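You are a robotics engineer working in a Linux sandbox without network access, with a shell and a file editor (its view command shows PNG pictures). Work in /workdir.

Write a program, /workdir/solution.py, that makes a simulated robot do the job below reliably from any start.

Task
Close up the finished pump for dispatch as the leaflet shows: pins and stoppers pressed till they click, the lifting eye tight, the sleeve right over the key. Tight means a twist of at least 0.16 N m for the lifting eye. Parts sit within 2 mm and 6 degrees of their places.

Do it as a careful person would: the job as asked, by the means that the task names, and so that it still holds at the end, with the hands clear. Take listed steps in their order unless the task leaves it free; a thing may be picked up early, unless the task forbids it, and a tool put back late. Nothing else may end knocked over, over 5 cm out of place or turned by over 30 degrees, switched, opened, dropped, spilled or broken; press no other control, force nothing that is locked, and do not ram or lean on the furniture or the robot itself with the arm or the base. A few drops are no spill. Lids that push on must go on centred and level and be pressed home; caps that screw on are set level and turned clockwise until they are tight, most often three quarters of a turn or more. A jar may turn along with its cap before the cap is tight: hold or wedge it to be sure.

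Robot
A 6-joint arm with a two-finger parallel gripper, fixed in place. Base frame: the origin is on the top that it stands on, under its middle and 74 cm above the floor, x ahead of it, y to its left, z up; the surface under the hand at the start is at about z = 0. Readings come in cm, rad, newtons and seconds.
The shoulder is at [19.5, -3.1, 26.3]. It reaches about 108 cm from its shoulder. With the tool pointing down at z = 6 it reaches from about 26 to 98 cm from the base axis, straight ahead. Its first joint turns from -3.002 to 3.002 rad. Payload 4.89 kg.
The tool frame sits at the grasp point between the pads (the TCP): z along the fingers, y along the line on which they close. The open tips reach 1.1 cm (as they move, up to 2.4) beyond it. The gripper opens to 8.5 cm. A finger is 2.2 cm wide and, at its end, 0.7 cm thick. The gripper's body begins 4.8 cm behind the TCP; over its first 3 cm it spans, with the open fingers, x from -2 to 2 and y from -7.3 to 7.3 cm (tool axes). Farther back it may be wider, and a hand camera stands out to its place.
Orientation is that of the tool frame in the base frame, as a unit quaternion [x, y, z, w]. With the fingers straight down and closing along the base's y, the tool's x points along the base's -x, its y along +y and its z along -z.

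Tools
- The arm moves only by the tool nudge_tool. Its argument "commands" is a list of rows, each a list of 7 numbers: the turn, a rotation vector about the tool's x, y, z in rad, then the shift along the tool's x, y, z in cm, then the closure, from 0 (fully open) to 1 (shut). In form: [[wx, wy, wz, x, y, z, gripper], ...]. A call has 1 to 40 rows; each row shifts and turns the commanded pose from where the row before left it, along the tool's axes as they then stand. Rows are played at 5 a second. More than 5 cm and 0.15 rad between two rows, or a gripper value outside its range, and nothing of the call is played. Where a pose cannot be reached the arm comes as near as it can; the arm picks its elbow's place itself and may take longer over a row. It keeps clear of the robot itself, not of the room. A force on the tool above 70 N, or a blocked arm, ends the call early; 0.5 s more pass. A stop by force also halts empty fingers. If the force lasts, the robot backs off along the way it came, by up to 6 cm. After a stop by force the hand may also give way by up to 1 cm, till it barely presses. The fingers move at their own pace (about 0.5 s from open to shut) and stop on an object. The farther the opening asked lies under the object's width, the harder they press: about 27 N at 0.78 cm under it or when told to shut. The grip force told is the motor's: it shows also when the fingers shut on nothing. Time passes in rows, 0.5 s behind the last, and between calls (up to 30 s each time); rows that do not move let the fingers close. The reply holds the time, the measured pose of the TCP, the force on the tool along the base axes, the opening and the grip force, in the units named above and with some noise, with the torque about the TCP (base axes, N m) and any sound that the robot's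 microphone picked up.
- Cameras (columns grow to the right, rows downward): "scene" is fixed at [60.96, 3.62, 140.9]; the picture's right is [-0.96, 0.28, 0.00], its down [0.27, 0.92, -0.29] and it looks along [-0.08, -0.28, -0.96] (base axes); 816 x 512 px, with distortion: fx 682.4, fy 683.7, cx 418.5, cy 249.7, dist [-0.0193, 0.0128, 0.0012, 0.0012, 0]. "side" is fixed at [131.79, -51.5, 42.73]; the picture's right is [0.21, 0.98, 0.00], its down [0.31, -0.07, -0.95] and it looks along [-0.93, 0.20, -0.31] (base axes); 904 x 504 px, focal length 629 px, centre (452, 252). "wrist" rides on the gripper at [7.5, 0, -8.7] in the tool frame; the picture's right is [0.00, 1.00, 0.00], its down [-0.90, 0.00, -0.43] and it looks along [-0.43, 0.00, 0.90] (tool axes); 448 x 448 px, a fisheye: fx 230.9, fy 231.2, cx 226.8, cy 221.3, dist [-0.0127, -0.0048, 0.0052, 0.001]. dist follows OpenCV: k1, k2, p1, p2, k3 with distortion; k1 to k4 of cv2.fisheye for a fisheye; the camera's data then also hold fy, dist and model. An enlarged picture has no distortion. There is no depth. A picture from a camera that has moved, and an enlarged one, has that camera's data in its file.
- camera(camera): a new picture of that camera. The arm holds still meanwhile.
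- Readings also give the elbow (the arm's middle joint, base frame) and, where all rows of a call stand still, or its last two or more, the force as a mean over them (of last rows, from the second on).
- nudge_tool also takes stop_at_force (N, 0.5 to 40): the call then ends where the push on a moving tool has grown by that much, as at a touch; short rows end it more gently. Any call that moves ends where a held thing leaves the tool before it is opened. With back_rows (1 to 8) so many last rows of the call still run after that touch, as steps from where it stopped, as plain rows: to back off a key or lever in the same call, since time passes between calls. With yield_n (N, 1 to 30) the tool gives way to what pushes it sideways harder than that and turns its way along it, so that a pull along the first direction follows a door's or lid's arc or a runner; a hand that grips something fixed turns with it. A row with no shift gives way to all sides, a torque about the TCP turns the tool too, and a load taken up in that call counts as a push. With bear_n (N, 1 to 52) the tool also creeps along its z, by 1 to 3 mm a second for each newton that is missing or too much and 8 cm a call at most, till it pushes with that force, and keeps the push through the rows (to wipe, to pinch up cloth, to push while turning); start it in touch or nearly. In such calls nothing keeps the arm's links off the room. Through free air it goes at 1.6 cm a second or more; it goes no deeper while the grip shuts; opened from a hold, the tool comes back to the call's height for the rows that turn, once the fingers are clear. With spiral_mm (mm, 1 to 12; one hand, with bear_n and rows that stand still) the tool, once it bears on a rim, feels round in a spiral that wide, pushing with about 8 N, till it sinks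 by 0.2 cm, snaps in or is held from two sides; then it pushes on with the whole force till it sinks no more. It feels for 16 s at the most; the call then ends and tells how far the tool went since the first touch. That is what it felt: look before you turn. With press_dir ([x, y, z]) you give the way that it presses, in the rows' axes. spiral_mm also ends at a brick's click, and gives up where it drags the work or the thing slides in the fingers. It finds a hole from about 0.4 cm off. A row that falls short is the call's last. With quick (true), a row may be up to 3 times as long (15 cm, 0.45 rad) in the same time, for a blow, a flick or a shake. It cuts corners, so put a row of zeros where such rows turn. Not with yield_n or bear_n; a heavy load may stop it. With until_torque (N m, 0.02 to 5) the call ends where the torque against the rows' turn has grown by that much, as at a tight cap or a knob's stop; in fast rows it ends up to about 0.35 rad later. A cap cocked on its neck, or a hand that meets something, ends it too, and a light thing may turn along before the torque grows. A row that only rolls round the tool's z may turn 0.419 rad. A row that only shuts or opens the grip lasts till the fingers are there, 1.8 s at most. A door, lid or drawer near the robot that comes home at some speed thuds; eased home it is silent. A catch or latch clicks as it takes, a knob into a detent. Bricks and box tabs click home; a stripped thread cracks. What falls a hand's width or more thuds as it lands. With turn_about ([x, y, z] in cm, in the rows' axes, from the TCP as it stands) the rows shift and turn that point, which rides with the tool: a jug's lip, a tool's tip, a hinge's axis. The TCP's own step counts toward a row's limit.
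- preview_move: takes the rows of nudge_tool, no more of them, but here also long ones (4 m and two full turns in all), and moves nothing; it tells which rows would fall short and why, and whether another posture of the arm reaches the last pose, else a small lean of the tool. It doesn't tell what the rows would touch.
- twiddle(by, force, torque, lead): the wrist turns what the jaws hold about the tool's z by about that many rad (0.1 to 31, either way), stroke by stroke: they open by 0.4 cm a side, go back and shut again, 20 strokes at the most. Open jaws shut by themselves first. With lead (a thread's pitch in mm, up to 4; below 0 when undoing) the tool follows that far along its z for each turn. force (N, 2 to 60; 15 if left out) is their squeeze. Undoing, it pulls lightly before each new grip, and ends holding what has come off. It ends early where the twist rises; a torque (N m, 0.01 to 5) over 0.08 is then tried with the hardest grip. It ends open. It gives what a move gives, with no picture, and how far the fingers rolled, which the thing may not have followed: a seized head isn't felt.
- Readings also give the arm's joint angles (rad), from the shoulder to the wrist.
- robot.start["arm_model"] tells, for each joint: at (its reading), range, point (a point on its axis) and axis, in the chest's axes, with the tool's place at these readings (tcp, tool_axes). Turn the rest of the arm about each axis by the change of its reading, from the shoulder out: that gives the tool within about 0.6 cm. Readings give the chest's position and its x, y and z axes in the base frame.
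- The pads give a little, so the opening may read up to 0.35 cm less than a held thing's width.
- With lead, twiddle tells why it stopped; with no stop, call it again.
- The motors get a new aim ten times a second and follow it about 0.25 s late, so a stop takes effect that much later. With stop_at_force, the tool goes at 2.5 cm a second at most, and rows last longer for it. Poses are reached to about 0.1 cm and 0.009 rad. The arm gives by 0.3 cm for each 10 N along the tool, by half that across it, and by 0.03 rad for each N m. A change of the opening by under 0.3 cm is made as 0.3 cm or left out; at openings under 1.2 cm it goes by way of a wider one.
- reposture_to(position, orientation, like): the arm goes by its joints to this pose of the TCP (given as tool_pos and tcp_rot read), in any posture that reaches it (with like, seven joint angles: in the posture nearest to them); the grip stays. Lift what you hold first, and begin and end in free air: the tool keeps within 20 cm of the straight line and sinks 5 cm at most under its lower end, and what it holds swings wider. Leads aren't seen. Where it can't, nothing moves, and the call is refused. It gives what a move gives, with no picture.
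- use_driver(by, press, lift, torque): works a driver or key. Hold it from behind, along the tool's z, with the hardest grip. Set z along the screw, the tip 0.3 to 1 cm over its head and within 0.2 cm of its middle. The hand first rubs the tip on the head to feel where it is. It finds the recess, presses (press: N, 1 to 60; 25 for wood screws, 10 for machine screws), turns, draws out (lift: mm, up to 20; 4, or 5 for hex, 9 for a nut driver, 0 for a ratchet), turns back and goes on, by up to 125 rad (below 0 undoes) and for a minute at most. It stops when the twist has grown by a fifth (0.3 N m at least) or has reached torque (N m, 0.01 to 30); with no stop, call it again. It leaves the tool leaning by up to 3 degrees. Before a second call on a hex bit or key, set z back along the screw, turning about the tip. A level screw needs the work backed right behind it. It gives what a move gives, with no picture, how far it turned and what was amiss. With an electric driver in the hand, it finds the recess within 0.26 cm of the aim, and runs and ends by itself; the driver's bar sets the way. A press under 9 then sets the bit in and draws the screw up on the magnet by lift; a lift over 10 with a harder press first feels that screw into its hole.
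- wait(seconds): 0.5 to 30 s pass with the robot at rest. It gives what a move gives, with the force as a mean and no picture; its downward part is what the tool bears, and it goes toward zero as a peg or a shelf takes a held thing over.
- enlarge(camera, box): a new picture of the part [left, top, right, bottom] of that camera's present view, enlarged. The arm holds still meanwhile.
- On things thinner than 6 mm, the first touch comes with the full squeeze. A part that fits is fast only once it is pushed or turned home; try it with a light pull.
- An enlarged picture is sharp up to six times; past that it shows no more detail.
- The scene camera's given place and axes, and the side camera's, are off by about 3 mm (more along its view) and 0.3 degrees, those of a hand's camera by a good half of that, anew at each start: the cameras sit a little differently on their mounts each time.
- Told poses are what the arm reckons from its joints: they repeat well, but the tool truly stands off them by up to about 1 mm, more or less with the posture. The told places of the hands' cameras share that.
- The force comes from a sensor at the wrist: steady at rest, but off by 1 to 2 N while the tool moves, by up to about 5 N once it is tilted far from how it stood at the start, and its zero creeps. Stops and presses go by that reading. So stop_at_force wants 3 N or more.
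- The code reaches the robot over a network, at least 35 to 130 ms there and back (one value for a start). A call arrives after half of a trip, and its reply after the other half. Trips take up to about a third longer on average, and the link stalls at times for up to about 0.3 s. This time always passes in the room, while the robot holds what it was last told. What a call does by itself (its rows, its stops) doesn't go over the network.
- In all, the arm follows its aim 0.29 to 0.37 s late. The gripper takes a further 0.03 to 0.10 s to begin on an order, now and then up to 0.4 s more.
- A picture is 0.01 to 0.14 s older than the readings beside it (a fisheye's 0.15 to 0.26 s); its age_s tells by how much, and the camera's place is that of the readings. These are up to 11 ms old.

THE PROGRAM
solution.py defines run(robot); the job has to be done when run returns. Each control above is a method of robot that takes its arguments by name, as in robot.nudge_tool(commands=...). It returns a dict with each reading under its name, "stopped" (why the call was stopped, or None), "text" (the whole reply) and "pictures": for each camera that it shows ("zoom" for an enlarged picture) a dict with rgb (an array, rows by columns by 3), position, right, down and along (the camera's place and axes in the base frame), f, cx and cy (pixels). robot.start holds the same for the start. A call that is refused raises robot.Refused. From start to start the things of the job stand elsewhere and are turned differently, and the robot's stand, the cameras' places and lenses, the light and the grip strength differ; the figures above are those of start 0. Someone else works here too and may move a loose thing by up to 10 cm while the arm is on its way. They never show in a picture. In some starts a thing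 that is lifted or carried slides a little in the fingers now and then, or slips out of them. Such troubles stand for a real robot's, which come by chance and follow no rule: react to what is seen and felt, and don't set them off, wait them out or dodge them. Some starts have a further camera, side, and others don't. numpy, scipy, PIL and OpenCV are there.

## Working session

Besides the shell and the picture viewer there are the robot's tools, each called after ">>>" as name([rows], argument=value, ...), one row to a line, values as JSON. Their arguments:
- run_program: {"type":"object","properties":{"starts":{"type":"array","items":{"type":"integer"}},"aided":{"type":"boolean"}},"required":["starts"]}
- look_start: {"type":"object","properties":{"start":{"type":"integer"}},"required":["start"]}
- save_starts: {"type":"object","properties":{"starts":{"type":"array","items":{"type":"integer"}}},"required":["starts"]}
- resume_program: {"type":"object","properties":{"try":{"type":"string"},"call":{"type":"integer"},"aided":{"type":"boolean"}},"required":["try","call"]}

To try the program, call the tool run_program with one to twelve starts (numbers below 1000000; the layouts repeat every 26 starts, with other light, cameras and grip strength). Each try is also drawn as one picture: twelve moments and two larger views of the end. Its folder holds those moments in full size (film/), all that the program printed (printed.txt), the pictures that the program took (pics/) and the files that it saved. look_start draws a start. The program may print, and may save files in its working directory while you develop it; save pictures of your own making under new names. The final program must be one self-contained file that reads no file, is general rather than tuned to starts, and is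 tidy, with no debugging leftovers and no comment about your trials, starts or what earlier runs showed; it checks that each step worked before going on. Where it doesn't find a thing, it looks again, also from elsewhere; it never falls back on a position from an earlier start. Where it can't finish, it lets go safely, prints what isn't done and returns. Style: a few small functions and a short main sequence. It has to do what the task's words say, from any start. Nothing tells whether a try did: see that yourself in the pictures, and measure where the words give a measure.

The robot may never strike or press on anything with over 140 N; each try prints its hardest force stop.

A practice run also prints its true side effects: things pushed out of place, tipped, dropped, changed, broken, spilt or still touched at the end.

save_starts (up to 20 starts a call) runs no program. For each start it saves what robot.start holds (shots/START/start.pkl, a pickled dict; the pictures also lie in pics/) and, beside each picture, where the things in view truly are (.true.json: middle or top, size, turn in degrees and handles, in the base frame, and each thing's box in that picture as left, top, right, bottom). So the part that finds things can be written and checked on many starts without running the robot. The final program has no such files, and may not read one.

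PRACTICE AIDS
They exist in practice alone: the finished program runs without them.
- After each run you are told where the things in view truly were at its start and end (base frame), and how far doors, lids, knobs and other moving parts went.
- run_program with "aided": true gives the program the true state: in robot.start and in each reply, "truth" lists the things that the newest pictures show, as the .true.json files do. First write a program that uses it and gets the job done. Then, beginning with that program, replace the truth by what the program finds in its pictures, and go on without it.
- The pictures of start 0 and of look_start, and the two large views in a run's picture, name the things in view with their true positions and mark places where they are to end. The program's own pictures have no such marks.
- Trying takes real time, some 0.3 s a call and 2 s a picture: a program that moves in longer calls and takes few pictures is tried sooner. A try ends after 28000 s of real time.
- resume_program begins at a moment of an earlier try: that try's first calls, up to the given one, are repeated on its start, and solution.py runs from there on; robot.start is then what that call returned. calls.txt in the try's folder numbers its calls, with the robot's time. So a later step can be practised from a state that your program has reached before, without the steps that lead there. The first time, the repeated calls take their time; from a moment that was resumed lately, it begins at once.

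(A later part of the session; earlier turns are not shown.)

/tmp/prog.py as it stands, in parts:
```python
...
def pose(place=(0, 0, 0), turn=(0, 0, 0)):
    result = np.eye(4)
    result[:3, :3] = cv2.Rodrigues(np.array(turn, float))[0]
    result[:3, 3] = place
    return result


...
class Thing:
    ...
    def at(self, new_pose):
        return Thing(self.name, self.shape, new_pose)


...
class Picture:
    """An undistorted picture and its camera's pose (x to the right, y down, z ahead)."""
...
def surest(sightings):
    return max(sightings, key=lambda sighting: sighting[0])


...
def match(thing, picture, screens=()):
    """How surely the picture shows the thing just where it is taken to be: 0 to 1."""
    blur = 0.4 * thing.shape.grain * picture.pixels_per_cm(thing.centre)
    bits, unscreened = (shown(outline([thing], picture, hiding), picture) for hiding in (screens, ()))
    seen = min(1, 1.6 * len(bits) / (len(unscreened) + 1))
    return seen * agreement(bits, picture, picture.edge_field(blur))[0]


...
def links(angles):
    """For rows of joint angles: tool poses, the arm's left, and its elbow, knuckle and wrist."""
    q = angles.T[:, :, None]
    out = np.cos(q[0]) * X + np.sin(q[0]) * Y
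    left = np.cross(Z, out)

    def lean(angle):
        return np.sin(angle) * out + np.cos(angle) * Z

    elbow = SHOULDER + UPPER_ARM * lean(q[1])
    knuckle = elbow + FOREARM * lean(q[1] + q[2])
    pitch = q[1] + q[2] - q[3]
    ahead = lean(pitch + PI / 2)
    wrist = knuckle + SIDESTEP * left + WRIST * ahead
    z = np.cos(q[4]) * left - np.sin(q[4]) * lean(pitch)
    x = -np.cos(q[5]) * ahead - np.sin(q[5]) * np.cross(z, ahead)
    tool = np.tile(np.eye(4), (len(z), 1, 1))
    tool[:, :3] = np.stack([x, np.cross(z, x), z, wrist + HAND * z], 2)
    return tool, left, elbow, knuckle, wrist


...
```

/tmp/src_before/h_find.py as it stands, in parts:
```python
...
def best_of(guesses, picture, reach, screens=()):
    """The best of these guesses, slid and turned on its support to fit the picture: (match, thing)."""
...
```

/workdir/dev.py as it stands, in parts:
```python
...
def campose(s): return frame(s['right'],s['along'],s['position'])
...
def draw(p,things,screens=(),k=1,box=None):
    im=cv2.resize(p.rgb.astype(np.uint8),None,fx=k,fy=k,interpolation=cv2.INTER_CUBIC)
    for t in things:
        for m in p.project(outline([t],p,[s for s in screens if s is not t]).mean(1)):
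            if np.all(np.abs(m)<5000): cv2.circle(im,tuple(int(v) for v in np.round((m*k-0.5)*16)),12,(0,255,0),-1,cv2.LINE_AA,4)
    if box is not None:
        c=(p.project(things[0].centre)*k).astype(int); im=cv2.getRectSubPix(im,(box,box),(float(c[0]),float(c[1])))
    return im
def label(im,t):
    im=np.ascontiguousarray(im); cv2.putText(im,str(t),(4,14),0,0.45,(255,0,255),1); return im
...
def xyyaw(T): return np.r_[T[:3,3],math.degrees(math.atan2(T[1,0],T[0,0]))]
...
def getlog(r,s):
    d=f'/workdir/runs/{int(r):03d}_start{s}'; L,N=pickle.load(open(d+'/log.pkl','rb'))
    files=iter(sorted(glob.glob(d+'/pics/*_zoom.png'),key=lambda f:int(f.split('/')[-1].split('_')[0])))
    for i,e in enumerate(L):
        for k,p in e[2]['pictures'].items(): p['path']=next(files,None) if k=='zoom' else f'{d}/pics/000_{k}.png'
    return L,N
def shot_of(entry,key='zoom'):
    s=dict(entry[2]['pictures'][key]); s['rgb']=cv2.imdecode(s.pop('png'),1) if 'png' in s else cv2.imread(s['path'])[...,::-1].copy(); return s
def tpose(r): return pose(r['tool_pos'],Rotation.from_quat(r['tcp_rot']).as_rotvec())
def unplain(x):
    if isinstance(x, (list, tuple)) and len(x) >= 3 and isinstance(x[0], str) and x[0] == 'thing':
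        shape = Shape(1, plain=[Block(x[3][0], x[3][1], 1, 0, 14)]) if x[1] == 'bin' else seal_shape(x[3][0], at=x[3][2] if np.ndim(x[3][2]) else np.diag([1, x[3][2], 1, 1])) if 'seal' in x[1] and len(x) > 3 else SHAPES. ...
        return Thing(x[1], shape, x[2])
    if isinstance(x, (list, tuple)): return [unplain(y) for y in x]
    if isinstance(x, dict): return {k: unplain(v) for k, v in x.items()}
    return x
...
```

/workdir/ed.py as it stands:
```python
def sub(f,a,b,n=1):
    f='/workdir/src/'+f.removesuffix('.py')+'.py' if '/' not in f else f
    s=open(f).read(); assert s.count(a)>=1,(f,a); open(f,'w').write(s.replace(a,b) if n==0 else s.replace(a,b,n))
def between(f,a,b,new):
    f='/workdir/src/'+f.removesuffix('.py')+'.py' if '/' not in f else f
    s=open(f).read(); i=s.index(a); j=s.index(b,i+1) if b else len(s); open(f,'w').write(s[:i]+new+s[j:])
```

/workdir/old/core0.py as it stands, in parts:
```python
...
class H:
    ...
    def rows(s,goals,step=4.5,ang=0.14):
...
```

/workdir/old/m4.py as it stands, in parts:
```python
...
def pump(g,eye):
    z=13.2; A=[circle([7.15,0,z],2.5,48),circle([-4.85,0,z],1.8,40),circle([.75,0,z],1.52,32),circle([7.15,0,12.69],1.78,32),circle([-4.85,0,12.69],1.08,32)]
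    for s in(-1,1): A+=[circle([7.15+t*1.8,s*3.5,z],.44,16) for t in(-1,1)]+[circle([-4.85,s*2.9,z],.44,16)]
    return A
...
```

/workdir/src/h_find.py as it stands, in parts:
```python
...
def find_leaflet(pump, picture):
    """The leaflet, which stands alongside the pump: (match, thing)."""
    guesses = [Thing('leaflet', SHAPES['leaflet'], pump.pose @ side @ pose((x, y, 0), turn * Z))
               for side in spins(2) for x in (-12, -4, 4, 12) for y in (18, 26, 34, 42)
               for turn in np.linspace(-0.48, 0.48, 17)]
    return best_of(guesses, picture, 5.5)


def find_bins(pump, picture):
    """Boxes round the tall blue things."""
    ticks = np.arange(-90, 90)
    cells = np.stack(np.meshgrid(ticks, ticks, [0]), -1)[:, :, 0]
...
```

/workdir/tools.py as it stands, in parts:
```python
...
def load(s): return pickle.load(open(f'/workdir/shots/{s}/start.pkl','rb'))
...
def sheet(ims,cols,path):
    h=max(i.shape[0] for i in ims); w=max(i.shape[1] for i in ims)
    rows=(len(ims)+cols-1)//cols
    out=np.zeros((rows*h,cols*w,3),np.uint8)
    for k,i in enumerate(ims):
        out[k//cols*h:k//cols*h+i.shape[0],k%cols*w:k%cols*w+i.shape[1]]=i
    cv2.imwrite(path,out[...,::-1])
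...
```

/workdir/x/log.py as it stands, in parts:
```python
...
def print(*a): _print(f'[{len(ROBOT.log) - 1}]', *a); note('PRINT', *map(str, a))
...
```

View /workdir/v/a.png

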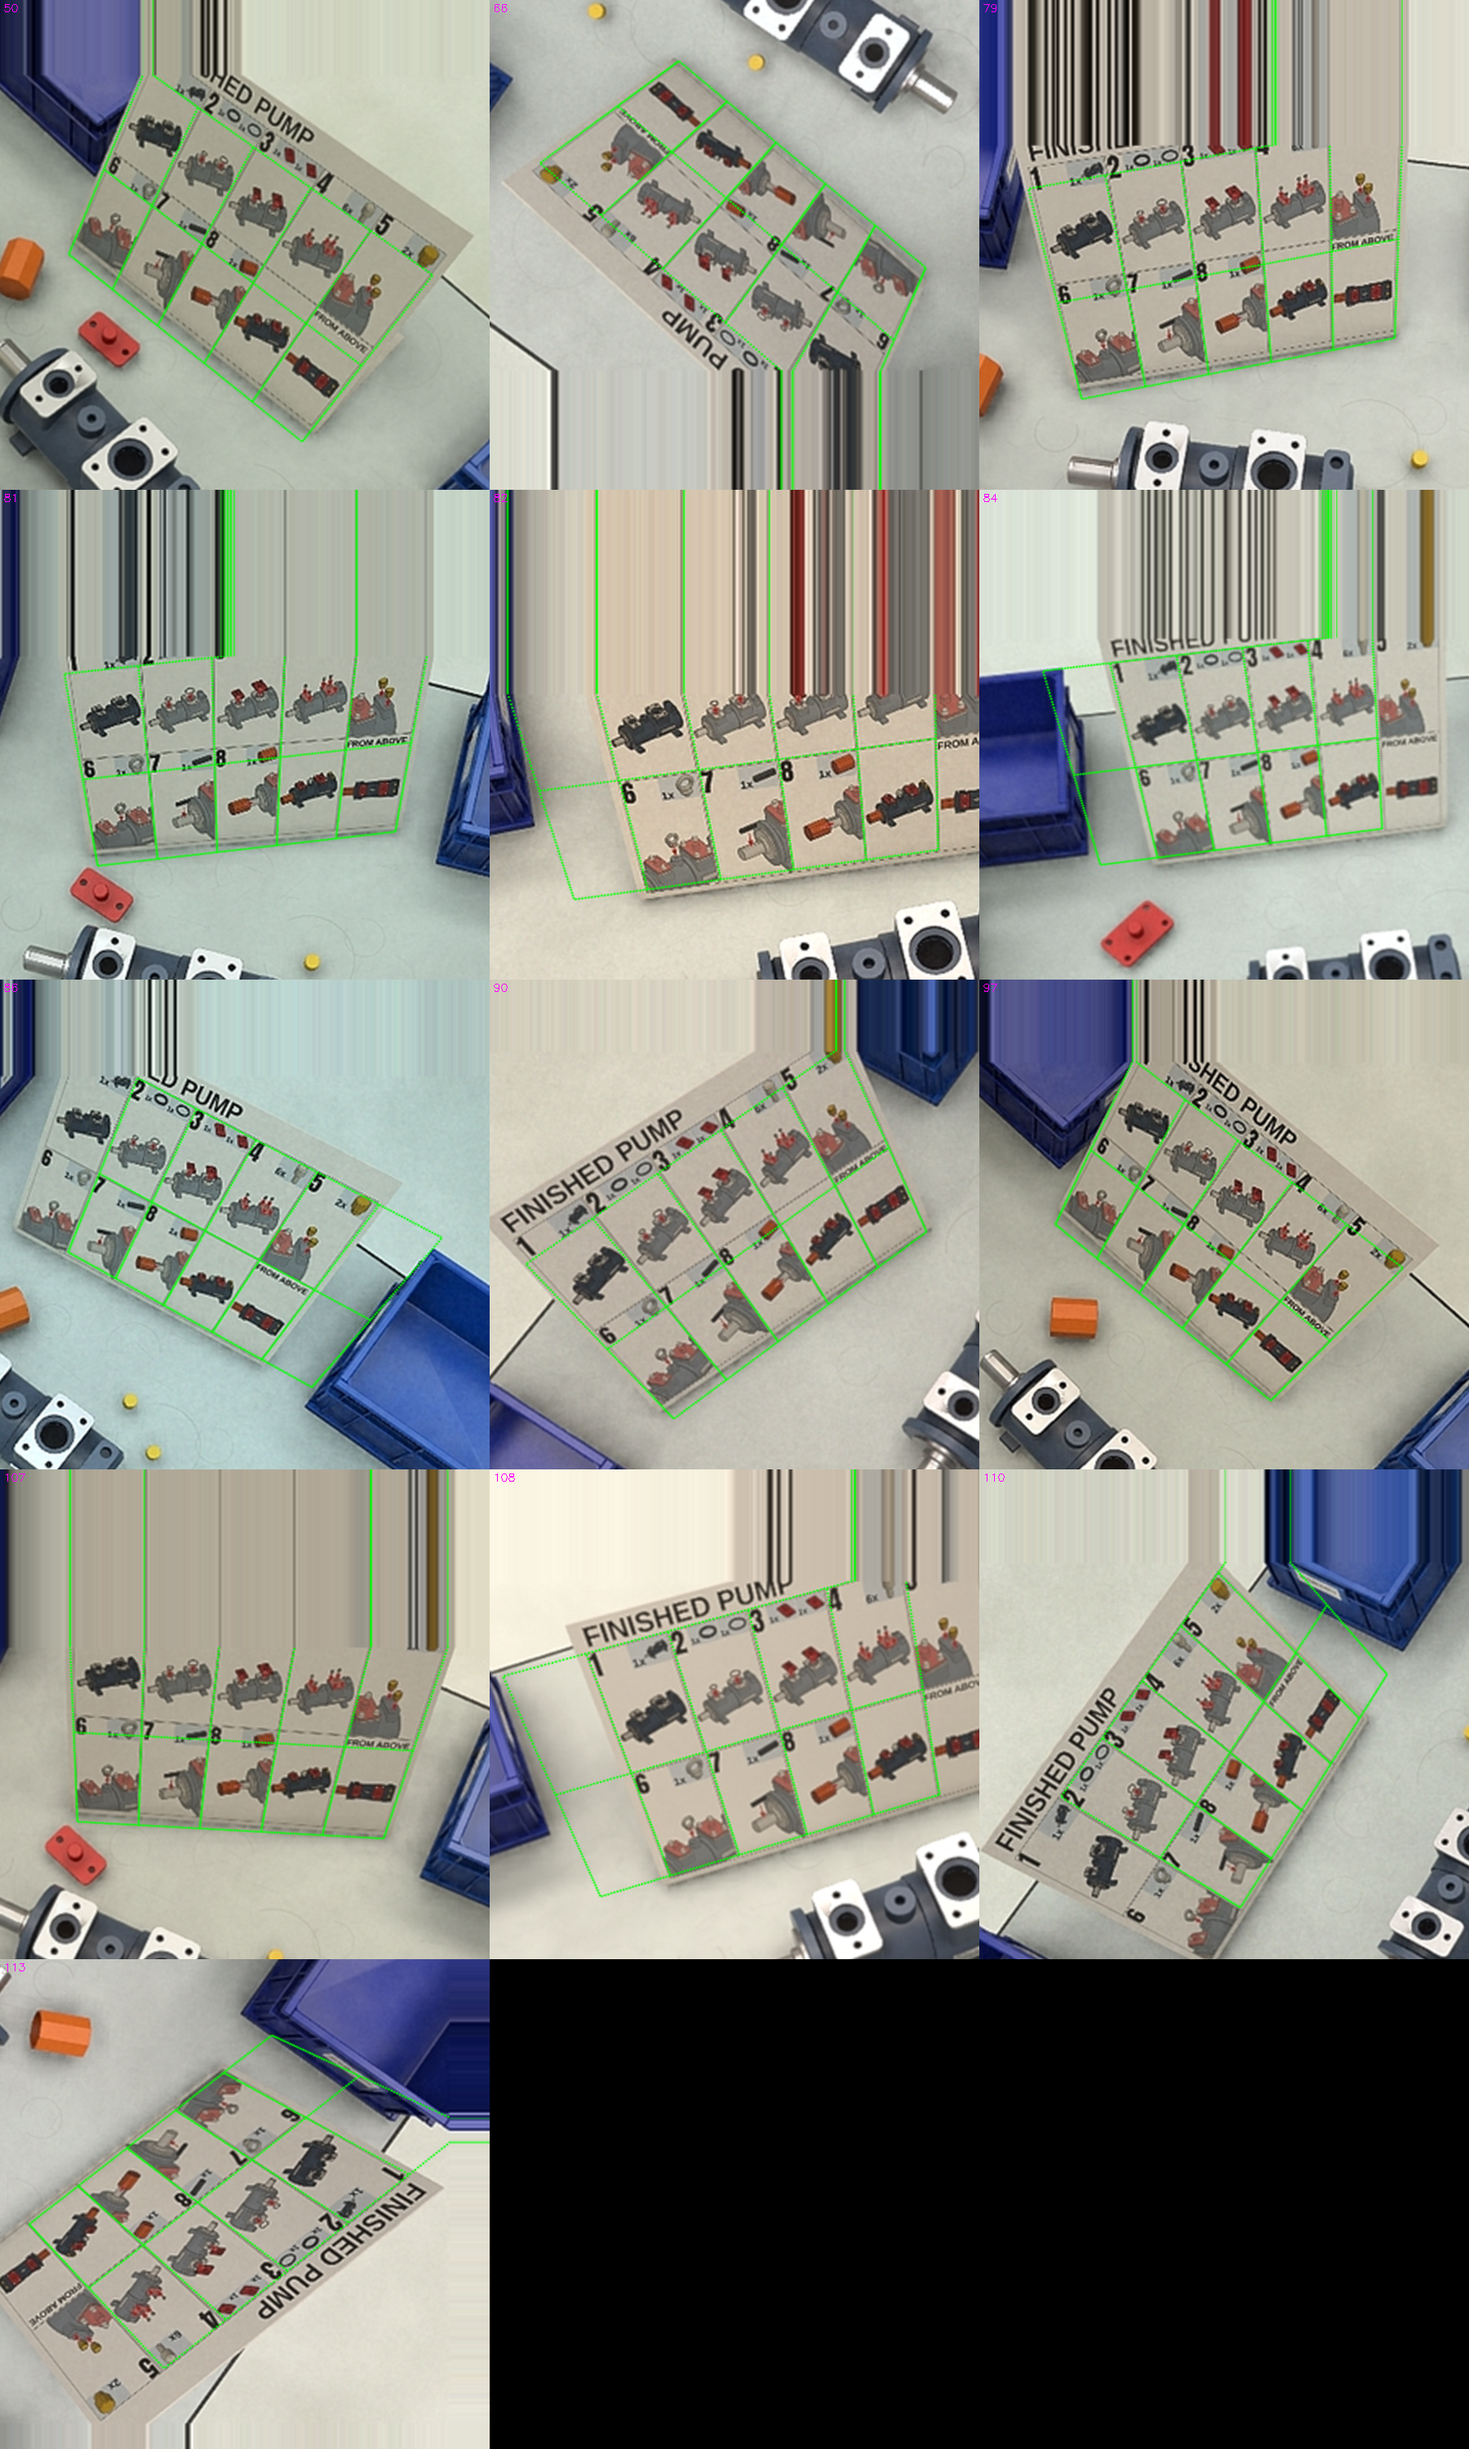

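```bash
cd /workdir && python - <<'EOF'
from ed import *
sub('src/h_find.py', """               for turn in np.linspace(-0.48, 0.48, 17)]
    return best_of(guesses, picture, 5.5)
""", """               for turn in np.linspace(-0.48, 0.48, 17)]
    score, leaflet = best_of(guesses, picture, 5.5)
    for _ in range(3):                                # its grid looks much the same a column farther on
        others = [leaflet.at(leaflet.pose @ pose((x, y, 0))) for x in (-8, 0, 8) for y in (-2, 0, 2)]
        score, leaflet = surest([(score, leaflet), *(best_of([other], picture, 1) for other in others)])
    return score, leaflet
""")
EOF
cat > t49.py <<'EOF'
from dev import *
ims=[]; part=int(sys.argv[1])
for d in sorted(glob.glob('runs/03[0145]_start*'))[part::2]:
    r,s=d.split('/')[1].split('_start')
    try: L,N=getlog(r,s)
    except Exception as e: continue
    i,a,k=[(i,a,k) for i,a,k in N if a[0]=='leaflet'][0]; leaf=unplain(k['thing'])
    k2=[k for i,a,k in N if a[0]=='pump' and 'pump' in k][0]; pump=unplain(k2['pump']); pump.pose=inv(k2['scene'])@pump.pose
    for j in range(i,0,-1):
        if L[j][0]=='enlarge':
            sh=shot_of(L[j]); p=Picture(sh,campose(sh)); m=match(leaf,p)
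            if abs(m-a[1])<0.03: break
    t0=time.time(); sc,new=find_leaflet(pump,p)
    alt=[best_of([new.at(new.pose@pose(dx*X))],p,1)[0] for dx in (-8,8)]
    print(r,s,round(a[1],2),'->',round(sc,2),np.array(alt).round(2),xyyaw(inv(leaf.pose)@new.pose).round(1),xyyaw(inv(pump.pose)@new.pose).round(),round(time.time()-t0,1))
    ims.append(label(cv2.resize(draw(p,[new],k=2,box=560),(280,280),interpolation=cv2.INTER_AREA),f'{s} {sc:.2f}'))
sheet(ims,6,f'v/l{part}.png')
EOF
export OPENBLAS_NUM_THREADS=1; python t49.py 0 > /tmp/o0 & python t49.py 1 > /tmp/o1; wait; cat /tmp/o0 /tmp/o1
```

```text
030 48 0.66 -> 0.69 [0.47 0.58] [ 0.2 -0.2  0.   0.9] [-5. 34.  0. -9.] 4.1
030 50 0.4 -> 0.69 [0.63 0.47] [-0.6  3.   0.  -0.8] [-6. 32.  0.  5.] 4.6
030 62 0.69 -> 0.84 [0.67 0.42] [-0.2  0.5  0.   0.9] [-2. 24.  0. -9.] 4.3
030 64 0.7 -> 0.71 [0.55 0.49] [-0.4  0.  -0.   0.8] [ -0.  35.  -0. -19.] 4.5
030 67 0.66 -> 0.66 [0.51 0.45] [ 0. -0. -0. -0.] [ 4. 32. -0. 19.] 4.7
031 78 0.61 -> 0.61 [0.47 0.5 ] [-0.  0. -0. -0.] [-3. 30.  0.  3.] 4.1
031 80 0.74 -> 0.76 [0.63 0.62] [ 0.   0.   0.  -0.1] [-3. 29.  0.  3.] 4.6
031 82 0.48 -> 0.59 [0.44 0.38] [ 8.  -0.   0.  -0.1] [ 1. 26.  0. -3.] 3.9
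031 84 0.42 -> 0.59 [0.39 0.46] [ 8. -0.  0. -0.] [-1. 37.  0.  1.] 4.4
031 86 0.53 -> 0.77 [0.58 0.53] [-8.4  0.1  0.   0.6] [ 1. 37.  0.  8.] 4.5
031 88 0.49 -> 0.7 [0.52 0.51] [ 0.2  1.5  0.  -1.7] [-2. 24.  0. -9.] 4.5
034 100 0.75 -> 0.75 [0.59 0.54] [-0. -0.  0.  0.] [-5. 34.  0. -9.] 4.6
034 90 0.41 -> 0.67 [0.5  0.58] [ 0.4  2.1 -0.  -2.3] [ -0.  36.  -0. -20.] 4.7
034 92 0.56 -> 0.67 [0.48 0.51] [ 0.2  1.6 -0.  -2.4] [-4. 27. -0. -7.] 3.8
034 94 0.4 -> 0.59 [0.35 0.43] [ 0.1  2.3 -0.  -1.6] [ 1. 20. -0. -2.] 3.7
034 96 0.36 -> 0.74 [0.62 0.49] [-0.6  2.3  0.  -2.4] [ 7. 35.  0. -0.] 3.9
034 98 0.55 -> 0.55 [0.28 0.42] [-0.  0. -0.  0.] [-6. 33.  0. -3.] 3.9
035 102 0.62 -> 0.63 [0.56 0.43] [-0.  0.  0. -0.] [-5. 32.  0.  6.] 3.5
035 104 0.68 -> 0.68 [0.55 0.51] [-0. -0.  0. -0.] [-3. 29. -0.  3.] 3.5
035 106 0.55 -> 0.78 [0.54 0.61] [ 0.1  0.7 -0.  -2.5] [-3. 28.  0.  3.] 3.7
035 108 0.61 -> 0.73 [0.61 0.6 ] [ 8.  -0.  -0.  -0.1] [ 1. 26.  0. -3.] 4.3
035 110 0.55 -> 0.63 [0.41 0.5 ] [-7.9  0.   0.  -1.2] [-1. 37.  0.  0.] 4.2
035 112 0.47 -> 0.62 [0.43 0.46] [-0.   0.3  0.  -1.1] [ 1. 37.  0.  7.] 4.3
030 49 0.56 -> 0.57 [0.48 0.4 ] [-0. -0. -0.  0.] [-7. 22. -0. -6.] 4.2
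030 51 0.45 -> 0.68 [0.47 0.56] [ 0.4  2.2  0.  -1.8] [-3. 34.  0.  9.] 4.3
030 63 0.54 -> 0.56 [0.38 0.38] [ 0.3  0.  -0.   0.1] [-7. 26. -0.  3.] 4.7
030 66 0.38 -> 0.58 [0.55 0.39] [ 0.2  1.4  0.  -1.5] [-4. 27.  0. -7.] 4.4
030 72 0.47 -> 0.63 [0.45 0.49] [-0.   0.4  0.   0.8] [-5. 35.  0. -6.] 4.5
031 79 0.36 -> 0.56 [0.37 0.41] [ 0.4  1.9  0.  -1.9] [-2. 29.  0. 19.] 4.2
031 81 0.5 -> 0.62 [0.43 0.4 ] [ 0.5  1.9  0.  -2.3] [ 3. 34.  0. 20.] 4.2
031 83 0.73 -> 0.73 [0.71 0.47] [-0.  -0.   0.   0.1] [  5.  35.   0. -16.] 4.2
031 85 0.49 -> 0.58 [0.42 0.46] [-0.1  0.4  0.   1.5] [-5. 32.  0.  6.] 4.6
031 87 0.66 -> 0.72 [0.6  0.47] [-0.3  0.2  0.  -0.6] [ -2.  35.   0. -16.] 4.7
031 89 0.48 -> 0.76 [0.61 0.61] [ 0.3  2.   0.  -2.7] [-7. 26.  0.  3.] 4.6
034 101 0.67 -> 0.67 [0.51 0.5 ] [-0.   0.1  0.   0.2] [-7. 22.  0. -6.] 4.7
034 91 0.71 -> 0.71 [0.61 0.5 ] [ 0. -0.  0. -0.] [ 3. 28. -0. -4.] 4.7
034 93 0.58 -> 0.7 [0.55 0.54] [ 0.   0.2 -0.  -0.6] [ 4. 32.  0. 19.] 4.3
034 95 0.64 -> 0.67 [0.46 0.52] [-0.   0.   0.   0.2] [ -2.  29.   0. -19.] 4.0
034 97 0.41 -> 0.61 [0.52 0.44] [-0.1  2.2 -0.  -2.7] [-6. 35. -0.  2.] 3.9
034 99 0.38 -> 0.64 [0.52 0.4 ] [ 0.2  2.2  0.  -1.1] [ 1. 31.  0.  1.] 3.8
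035 103 0.41 -> 0.59 [0.56 0.32] [-0.3  2.4  0.  -2.4] [-3. 35.  0.  9.] 3.5
035 105 0.53 -> 0.66 [0.49 0.53] [ 0.4  0.2 -0.  -0.7] [-2. 29.  0. 19.] 3.2
035 107 0.48 -> 0.66 [0.45 0.44] [ 0.3  1.8  0.  -1.7] [ 3. 34.  0. 20.] 3.9
035 109 0.49 -> 0.69 [0.52 0.49] [-0.1  1.9  0.  -1.8] [  5.  35.   0. -15.] 4.2
035 111 0.74 -> 0.75 [0.52 0.65] [-0.3 -0.   0.   0.1] [-6. 34.  0.  3.] 4.2
035 113 0.51 -> 0.65 [0.51 0.52] [ 8.1  0.1  0.  -1. ] [ -2.  35.   0. -17.] 4.3
```

View /workdir/v/l1.png

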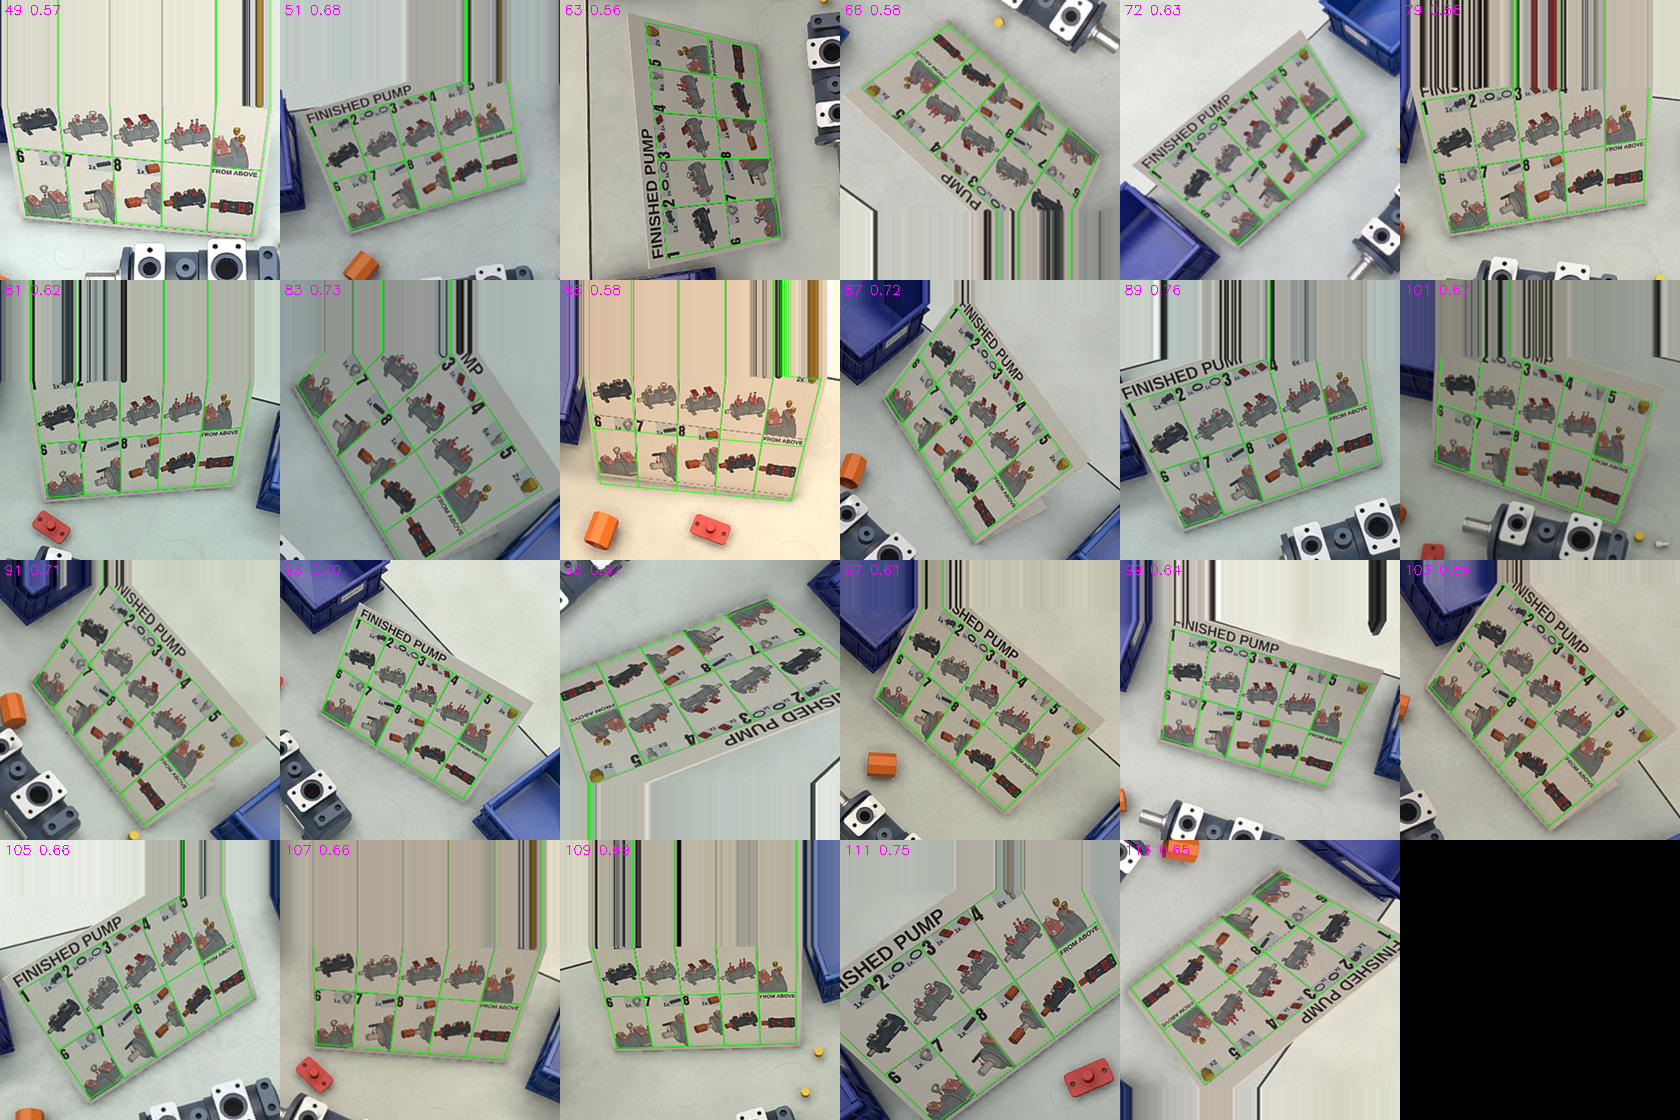

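View /workdir/runs/035_start108/film/05_761s.png

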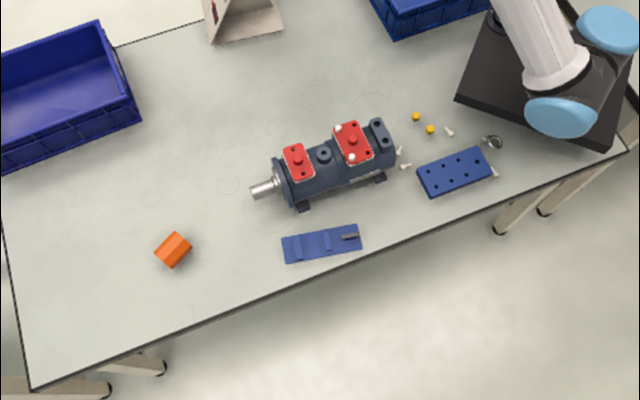

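```bash
cd /workdir && cat > t50.py <<'EOF'
from dev import *
import collections
reach=0; rows=[]; keys=collections.defaultdict(list)
for d in sorted(glob.glob('runs/0[23][0-9]_start*')):
    r,s=d.split('/')[1].split('_start')
    if int(r)<29 or int(r) in (32,33): continue
    try: L,N=pickle.load(open(d+'/log.pkl','rb'))
    except Exception as e: continue
    reach+=sum('out of reach' in e[2].get('text','') for e in L)
    name=None
    for n,(i,a,k) in enumerate(N):
        if a[0]=='PLAN': name=a[1]
        if a[0] in('confirm','locate','hover','examine') and 'seal' not in a[1]: keys[a[0],a[1]].append(round(float(a[2]),2))
        if a[0]=='gripped' and a[-1] and 'seal' not in name:
            w0=a[1]; cl=L[i][1]['commands'][-1][6]; j=i; tr=[]
            while j+1<len(L) and (L[j+1][0]!='nudge_tool' or abs(L[j+1][1]['commands'][-1][6]-cl)<1e-6):
                j+=1
                if L[j][0]=='nudge_tool': tr.append((j,L[j][2]['gripper_width'],L[j][2]['gripper_force']))
            dev=max([abs(w-w0) for _,w,_ in tr],default=0)
            rows.append((dev,r,s,name,a[3],w0,i,[w for _,w,_ in tr]))
print('out of reach replies',reach,'grips',len(rows))
print(np.histogram([r[0] for r in rows],[0,.015,.025,.035,.05,.07,.1,.15,.2,.3,9])[0])
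for r in sorted(rows,key=lambda r:(r[3],r[0])):
    if r[0]>0.065: print(round(r[0],2),*r[1:7],*r[7][:14])
for k in (('confirm','key'),('locate','key'),('hover','key'),('examine','key')): print(k,sorted(x for x in keys[k] if x>0.4)[:30])
EOF
OPENBLAS_NUM_THREADS=1 python t50.py
```

```text
out of reach replies 24 grips 820
[767   2   5  11   4   1   0   0   0  30]
0.07 034 98 eye 5.3 4.99 499 4.99 4.92 4.92 4.92
0.43 034 101 eye 5.3 4.84 650 4.41
0.46 034 101 eye 5.3 4.87 690 4.41
0.7 029 43 eye 3.8 3.74 433 3.74 3.04 3.04 3.04 3.04 3.04 3.04 3.04
0.7 031 82 eye 5.3 5.08 574 4.38 4.38 4.38 4.38 4.38 4.38 4.38
0.72 031 87 eye 3.8 3.6 390 3.6 2.88 2.88 2.88 2.88 2.88 2.88 2.88 2.88
0.75 031 88 eye 3.8 3.76 433 3.76 3.01 3.01 3.01 3.01 3.01 3.01 3.01 3.01 3.01 3.01 3.01 3.01 3.01
0.78 034 101 eye 3.8 3.77 625 3.77 2.99 2.99 2.99 2.99 2.99 2.99 2.99
0.81 034 91 eye 3.8 3.8 369 2.99
0.81 034 101 eye 3.8 3.77 579 3.77 2.96 2.96 2.96 2.96 2.96 2.96 2.96 2.96 2.96 2.96 2.96 2.96
0.89 031 83 eye 0.88 0.89 1058 0.89 0.0 0.0 0.0 0.0 0.0 0.0 0.0
0.91 035 113 eye 3.8 3.56 400 3.56 2.65 2.65 2.65 2.65 2.65 2.65 2.65
0.96 034 98 eye 0.92 0.96 476 0.0 0.0 0.0 0.0 0.0 0.0 0.0
1.04 035 108 eye 5.3 5.0 635 5.0 4.05 3.96 3.96 3.96 3.96 4.08 3.96 3.96 3.96 3.96 3.96 3.96 3.96
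0.75 034 92 key 1 0.99 470 0.24 0.24 0.24 0.24 0.24 0.24 0.24 0.24 0.24 0.24 0.24 0.24 0.24 0.24
0.76 034 96 key 1 1.0 420 0.24
0.81 029 44 key 1 1.01 760 1.01 0.2 0.2 0.2 0.2 0.2 0.2 0.2
0.91 029 43 key 1 1.01 573 1.01 0.1 0.1 0.1 0.1 0.1 0.1 0.1 0.1 0.1 0.1 0.1 0.1
0.91 031 82 key 1 1.01 715 0.1 0.1 0.1 0.1 0.1 0.1 0.1
0.7 031 89 pin 1.4 1.37 523 1.37 0.67 0.67 0.67 0.67 0.67 0.67 0.67 0.67 0.67 0.67 0.67 0.67 0.67
0.75 034 101 pin 2.85 2.84 272 2.09 2.09 2.09 2.09 2.09 2.09 2.09 2.09 2.09
0.79 029 41 pin 2.85 2.83 327 2.83 2.04 2.04 2.04 2.04 2.04 2.04 2.04
0.84 029 41 pin 2.85 2.88 260 2.88 2.04 2.04 2.04 2.04 2.04 2.04 2.04 2.04 2.04 2.04 2.04 2.04 2.04
0.92 035 113 pin 1.4 1.4 124 1.4 0.48 0.48 0.48 0.48 0.48 0.48 0.48 0.48 0.48
0.97 035 110 pin 1.4 1.37 274 1.37 0.4 0.4 0.4 0.4 0.4 0.4 0.4
0.99 035 107 pin 1.4 1.36 202 1.36 1.36 1.19 1.19 1.19 0.41 0.41 0.41 0.41 0.41 0.41 0.41 0.41 0.41
1.04 035 108 pin 2.85 2.84 362 2.84 1.8 1.8 1.8 1.8 1.8 1.8 1.8 1.8 1.8 1.8 1.8
0.8 029 43 sleeve 5 5.0 661 5.0 4.2 4.2 4.2 4.2 4.2 4.2 4.2 4.2
0.89 034 98 small cover 2 1.92 104 1.92 1.92 1.92 1.92 1.92 1.92 1.92 1.92 1.92 1.92 1.92 1.92 1.92 1.92
0.8 031 78 stopper 1.96 1.96 378 1.96 1.16 1.16 1.16 1.16 1.16 1.16 1.16
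0.84 034 94 stopper 1.96 1.99 268 1.99 1.15 1.15 1.2 1.15 1.15 1.15 1.15 1.15 1.15
('confirm', 'key') [0.41, 0.41, 0.42, 0.44, 0.45, 0.46, 0.49, 0.51, 0.53, 0.53, 0.58, 0.58, 0.63, 0.66, 0.67, 0.89, 0.92, 0.92, 0.92, 0.92, 0.92, 0.92, 0.92, 0.92, 0.92, 0.92, 0.92, 0.92, 0.92, 0.92]
('locate', 'key') [0.56, 0.56, 0.58, 0.58, 0.59, 0.59, 0.67, 0.67, 0.67, 0.67, 0.68, 0.68, 0.7, 0.7, 0.85, 0.85, 0.86, 0.86, 0.87, 0.87, 0.88, 0.88]
('hover', 'key') [0.74, 0.78, 0.81, 0.83, 0.84, 0.88, 0.88, 0.89, 0.89, 0.9, 0.91, 0.91, 0.91, 0.91, 0.91, 0.91, 0.92, 0.92, 0.92, 0.92, 0.92, 0.92, 0.92, 0.92, 0.92, 0.92, 0.92, 0.92, 0.92, 0.92]
('examine', 'key') [0.42, 0.42, 0.42, 0.42, 0.44, 0.44, 0.44, 0.44, 0.45, 0.45, 0.45, 0.45, 0.47, 0.47, 0.49, 0.49, 0.51, 0.51, 0.51, 0.51, 0.52, 0.52, 0.58, 0.58, 0.58, 0.58, 0.58, 0.58, 0.6, 0.6]
```

```bash
cd /workdir && cat > t51.py <<'EOF'
from dev import *
for d in sorted(glob.glob('runs/0[23][0-9]_start*')):
    r,s=d.split('/')[1].split('_start')
    if int(r)<29 or int(r) in (32,33): continue
    try: L,N=pickle.load(open(d+'/log.pkl','rb'))
    except Exception as e: continue
    for i,e in enumerate(L):
        t=e[2].get('text','')
        if 'out of reach' in t:
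            j=t.index('out of reach'); nxt=[a[0] for k,a,_ in N if k>=i][:1]
            print(r,s,i,len(e[1]['commands']),np.round(e[2]['tool_pos']),np.round(e[2].get('joint angles',0),2),t[max(0,j-50):j+70].replace('\n',' '),nxt)
EOF
OPENBLAS_NUM_THREADS=1 python t51.py | cut -c1-260
```

```text
029 40 946 27 [ 17. -24.  10.] [-1.4   0.25  0.    2.32  1.92  1.84  0.33] 1.915, 1.838, 0.332] elbow: [8.51, -10.11, 67.51] out of reach, approached as far as the arm can: row 7 (row 7: the arm  ['rank']
029 40 947 25 [ 17. -23.  11.] [-1.45  0.11  0.    2.41  2.    1.8   1.29] , 1.995, 1.801, 1.292] elbow: [7.3, -4.69, 68.51] out of reach, approached as far as the arm can: row 13 (row 13: the ar ['rank']
029 43 117 2 [18. -5.  7.] [-0.48  0.29  0.    2.64  2.13  2.11 -0.47] .135, 2.112, -0.468] elbow: [17.29, -4.99, 66.99] out of reach, approached as far as the arm can: row 1 (row 1: the arm  ['PRINT']
029 46 226 2 [ 53. -11.  17.] [-0.5   0.29  0.    1.93  1.96  1.56 -3.06]  1.96, 1.562, -3.06] elbow: [17.02, -5.29, 66.99] out of reach, approached as far as the arm can: row 1 (row 1: joint 6  ['PRINT']
029 46 521 25 [18. 12.  8.] [ 0.25  0.2   0.    2.53  1.96  1.75 -0.17]  1.958, 1.751, -0.166] elbow: [14.08, 2.8, 67.89] out of reach, approached as far as the arm can: row 24 (row 24: the ar ['rank']
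029 46 524 7 [17. 13.  8.] [ 0.35  0.22  0.    2.52  1.95  1.78 -0.2 ] , 1.953, 1.777, -0.195] elbow: [14.6, 3.9, 67.79] out of reach, approached as far as the arm can: row 6 (row 6: the arm  ['rank']
029 46 525 12 [18. 13.  8.] [ 0.32  0.21  0.    2.51  1.94  1.77 -0.19] 2, 1.939, 1.77, -0.188] elbow: [14.31, 3.5, 67.8] out of reach, approached as far as the arm can: row 2 (row 2: the arm  ['rank']
030 63 166 13 [ 12. -32.  10.] [-1.52  0.35  0.    2.78  3.49  1.95  0.79]  3.487, 1.951, 0.789] elbow: [7.49, -14.5, 66.19] out of reach, approached as far as the arm can: row 12 (row 12: the ar ['PRINT']
030 63 184 32 [ 14. -30.  14.] [-1.43  0.03  0.    2.78  3.15  1.99  0.87]  3.147, 1.986, 0.869] elbow: [6.91, -1.19, 68.81] out of reach, approached as far as the arm can: row 29 (row 29: the ar ['PRINT']
030 63 202 32 [ 14. -29.  14.] [-1.42  0.    0.    2.78  3.1   1.99  0.88] , 3.101, 1.986, 0.876] elbow: [6.71, 0.09, 68.79] out of reach, approached as far as the arm can: row 29 (row 29: the ar ['PRINT']
030 63 220 32 [ 14. -29.  15.] [-1.43 -0.02  0.    2.78  3.09  1.99  0.87] 82, 3.086, 1.988, 0.873] elbow: [6.6, 0.98, 68.8] out of reach, approached as far as the arm can: row 29 (row 29: the ar ['PRINT']
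030 63 238 32 [ 14. -30.  14.] [-1.44  0.01  0.    2.78  3.12  1.98  0.86]  3.122, 1.983, 0.859] elbow: [6.69, -0.28, 68.79] out of reach, approached as far as the arm can: row 29 (row 29: the ar ['PRINT']
030 63 256 32 [ 14. -30.  14.] [-1.44  0.    0.    2.78  3.12  1.99  0.86] 2, 3.119, 1.986, 0.864] elbow: [6.71, 0.0, 68.79] out of reach, approached as far as the arm can: row 29 (row 29: the ar ['PRINT']
030 63 274 32 [ 14. -30.  14.] [-1.44  0.04  0.    2.78  3.16  1.99  0.86]  3.157, 1.988, 0.859] elbow: [6.91, -1.69, 68.81] out of reach, approached as far as the arm can: row 29 (row 29: the ar ['PRINT']
030 63 292 32 [ 14. -29.  14.] [-1.42  0.    0.    2.78  3.1   1.99  0.87] 78, 3.101, 1.986, 0.873] elbow: [6.68, 0.1, 68.8] out of reach, approached as far as the arm can: row 29 (row 29: the ar ['PRINT']
030 63 310 32 [ 14. -30.  14.] [-1.44  0.03  0.    2.79  3.16  1.98  0.85] , 3.159, 1.976, 0.853] elbow: [6.91, -1.29, 68.8] out of reach, approached as far as the arm can: row 29 (row 29: the ar ['PRINT']
030 63 328 32 [ 14. -29.  15.] [-1.43 -0.02  0.    2.78  3.09  1.99  0.87] 4, 3.091, 1.99, 0.869] elbow: [6.61, 0.91, 68.83] out of reach, approached as far as the arm can: row 29 (row 29: the ar ['PRINT']
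030 63 346 32 [ 14. -30.  14.] [-1.44  0.02  0.    2.78  3.12  1.98  0.86] 78, 3.124, 1.984, 0.86] elbow: [6.8, -0.49, 68.8] out of reach, approached as far as the arm can: row 29 (row 29: the ar ['PRINT']
030 63 364 32 [ 14. -30.  15.] [-1.44 -0.02  0.    2.79  3.1   1.98  0.86] 86, 3.103, 1.983, 0.86] elbow: [6.59, 1.0, 68.78] out of reach, approached as far as the arm can: row 29 (row 29: the ar ['PRINT']
030 63 382 32 [ 14. -30.  14.] [-1.43  0.    0.    2.79  3.12  1.99  0.86] 6, 3.121, 1.986, 0.86] elbow: [6.7, -0.01, 68.81] out of reach, approached as far as the arm can: row 29 (row 29: the ar ['PRINT']
030 63 400 32 [ 14. -29.  14.] [-1.43 -0.    0.    2.79  3.11  1.98  0.86] 87, 3.114, 1.979, 0.86] elbow: [6.68, 0.1, 68.82] out of reach, approached as far as the arm can: row 29 (row 29: the ar ['PRINT']
030 63 418 32 [ 14. -29.  15.] [-1.43 -0.02  0.    2.79  3.09  1.98  0.87] 6, 3.093, 1.984, 0.866] elbow: [6.59, 0.91, 68.8] out of reach, approached as far as the arm can: row 29 (row 29: the ar ['PRINT']
030 63 436 32 [ 14. -30.  15.] [-1.44 -0.02  0.    2.79  3.1   1.98  0.86] , 3.101, 1.984, 0.862] elbow: [6.61, 0.81, 68.81] out of reach, approached as far as the arm can: row 29 (row 29: the ar ['PRINT']
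031 89 325 3 [ 10. -33.   6.] [-1.86  0.23  0.    2.63  2.85  1.57  0.51] 3, 2.854, 1.569, 0.513] elbow: [4.0, -9.42, 67.7] out of reach, approached as far as the arm can: row 2 (row 2: the arm  ['PRINT']
```

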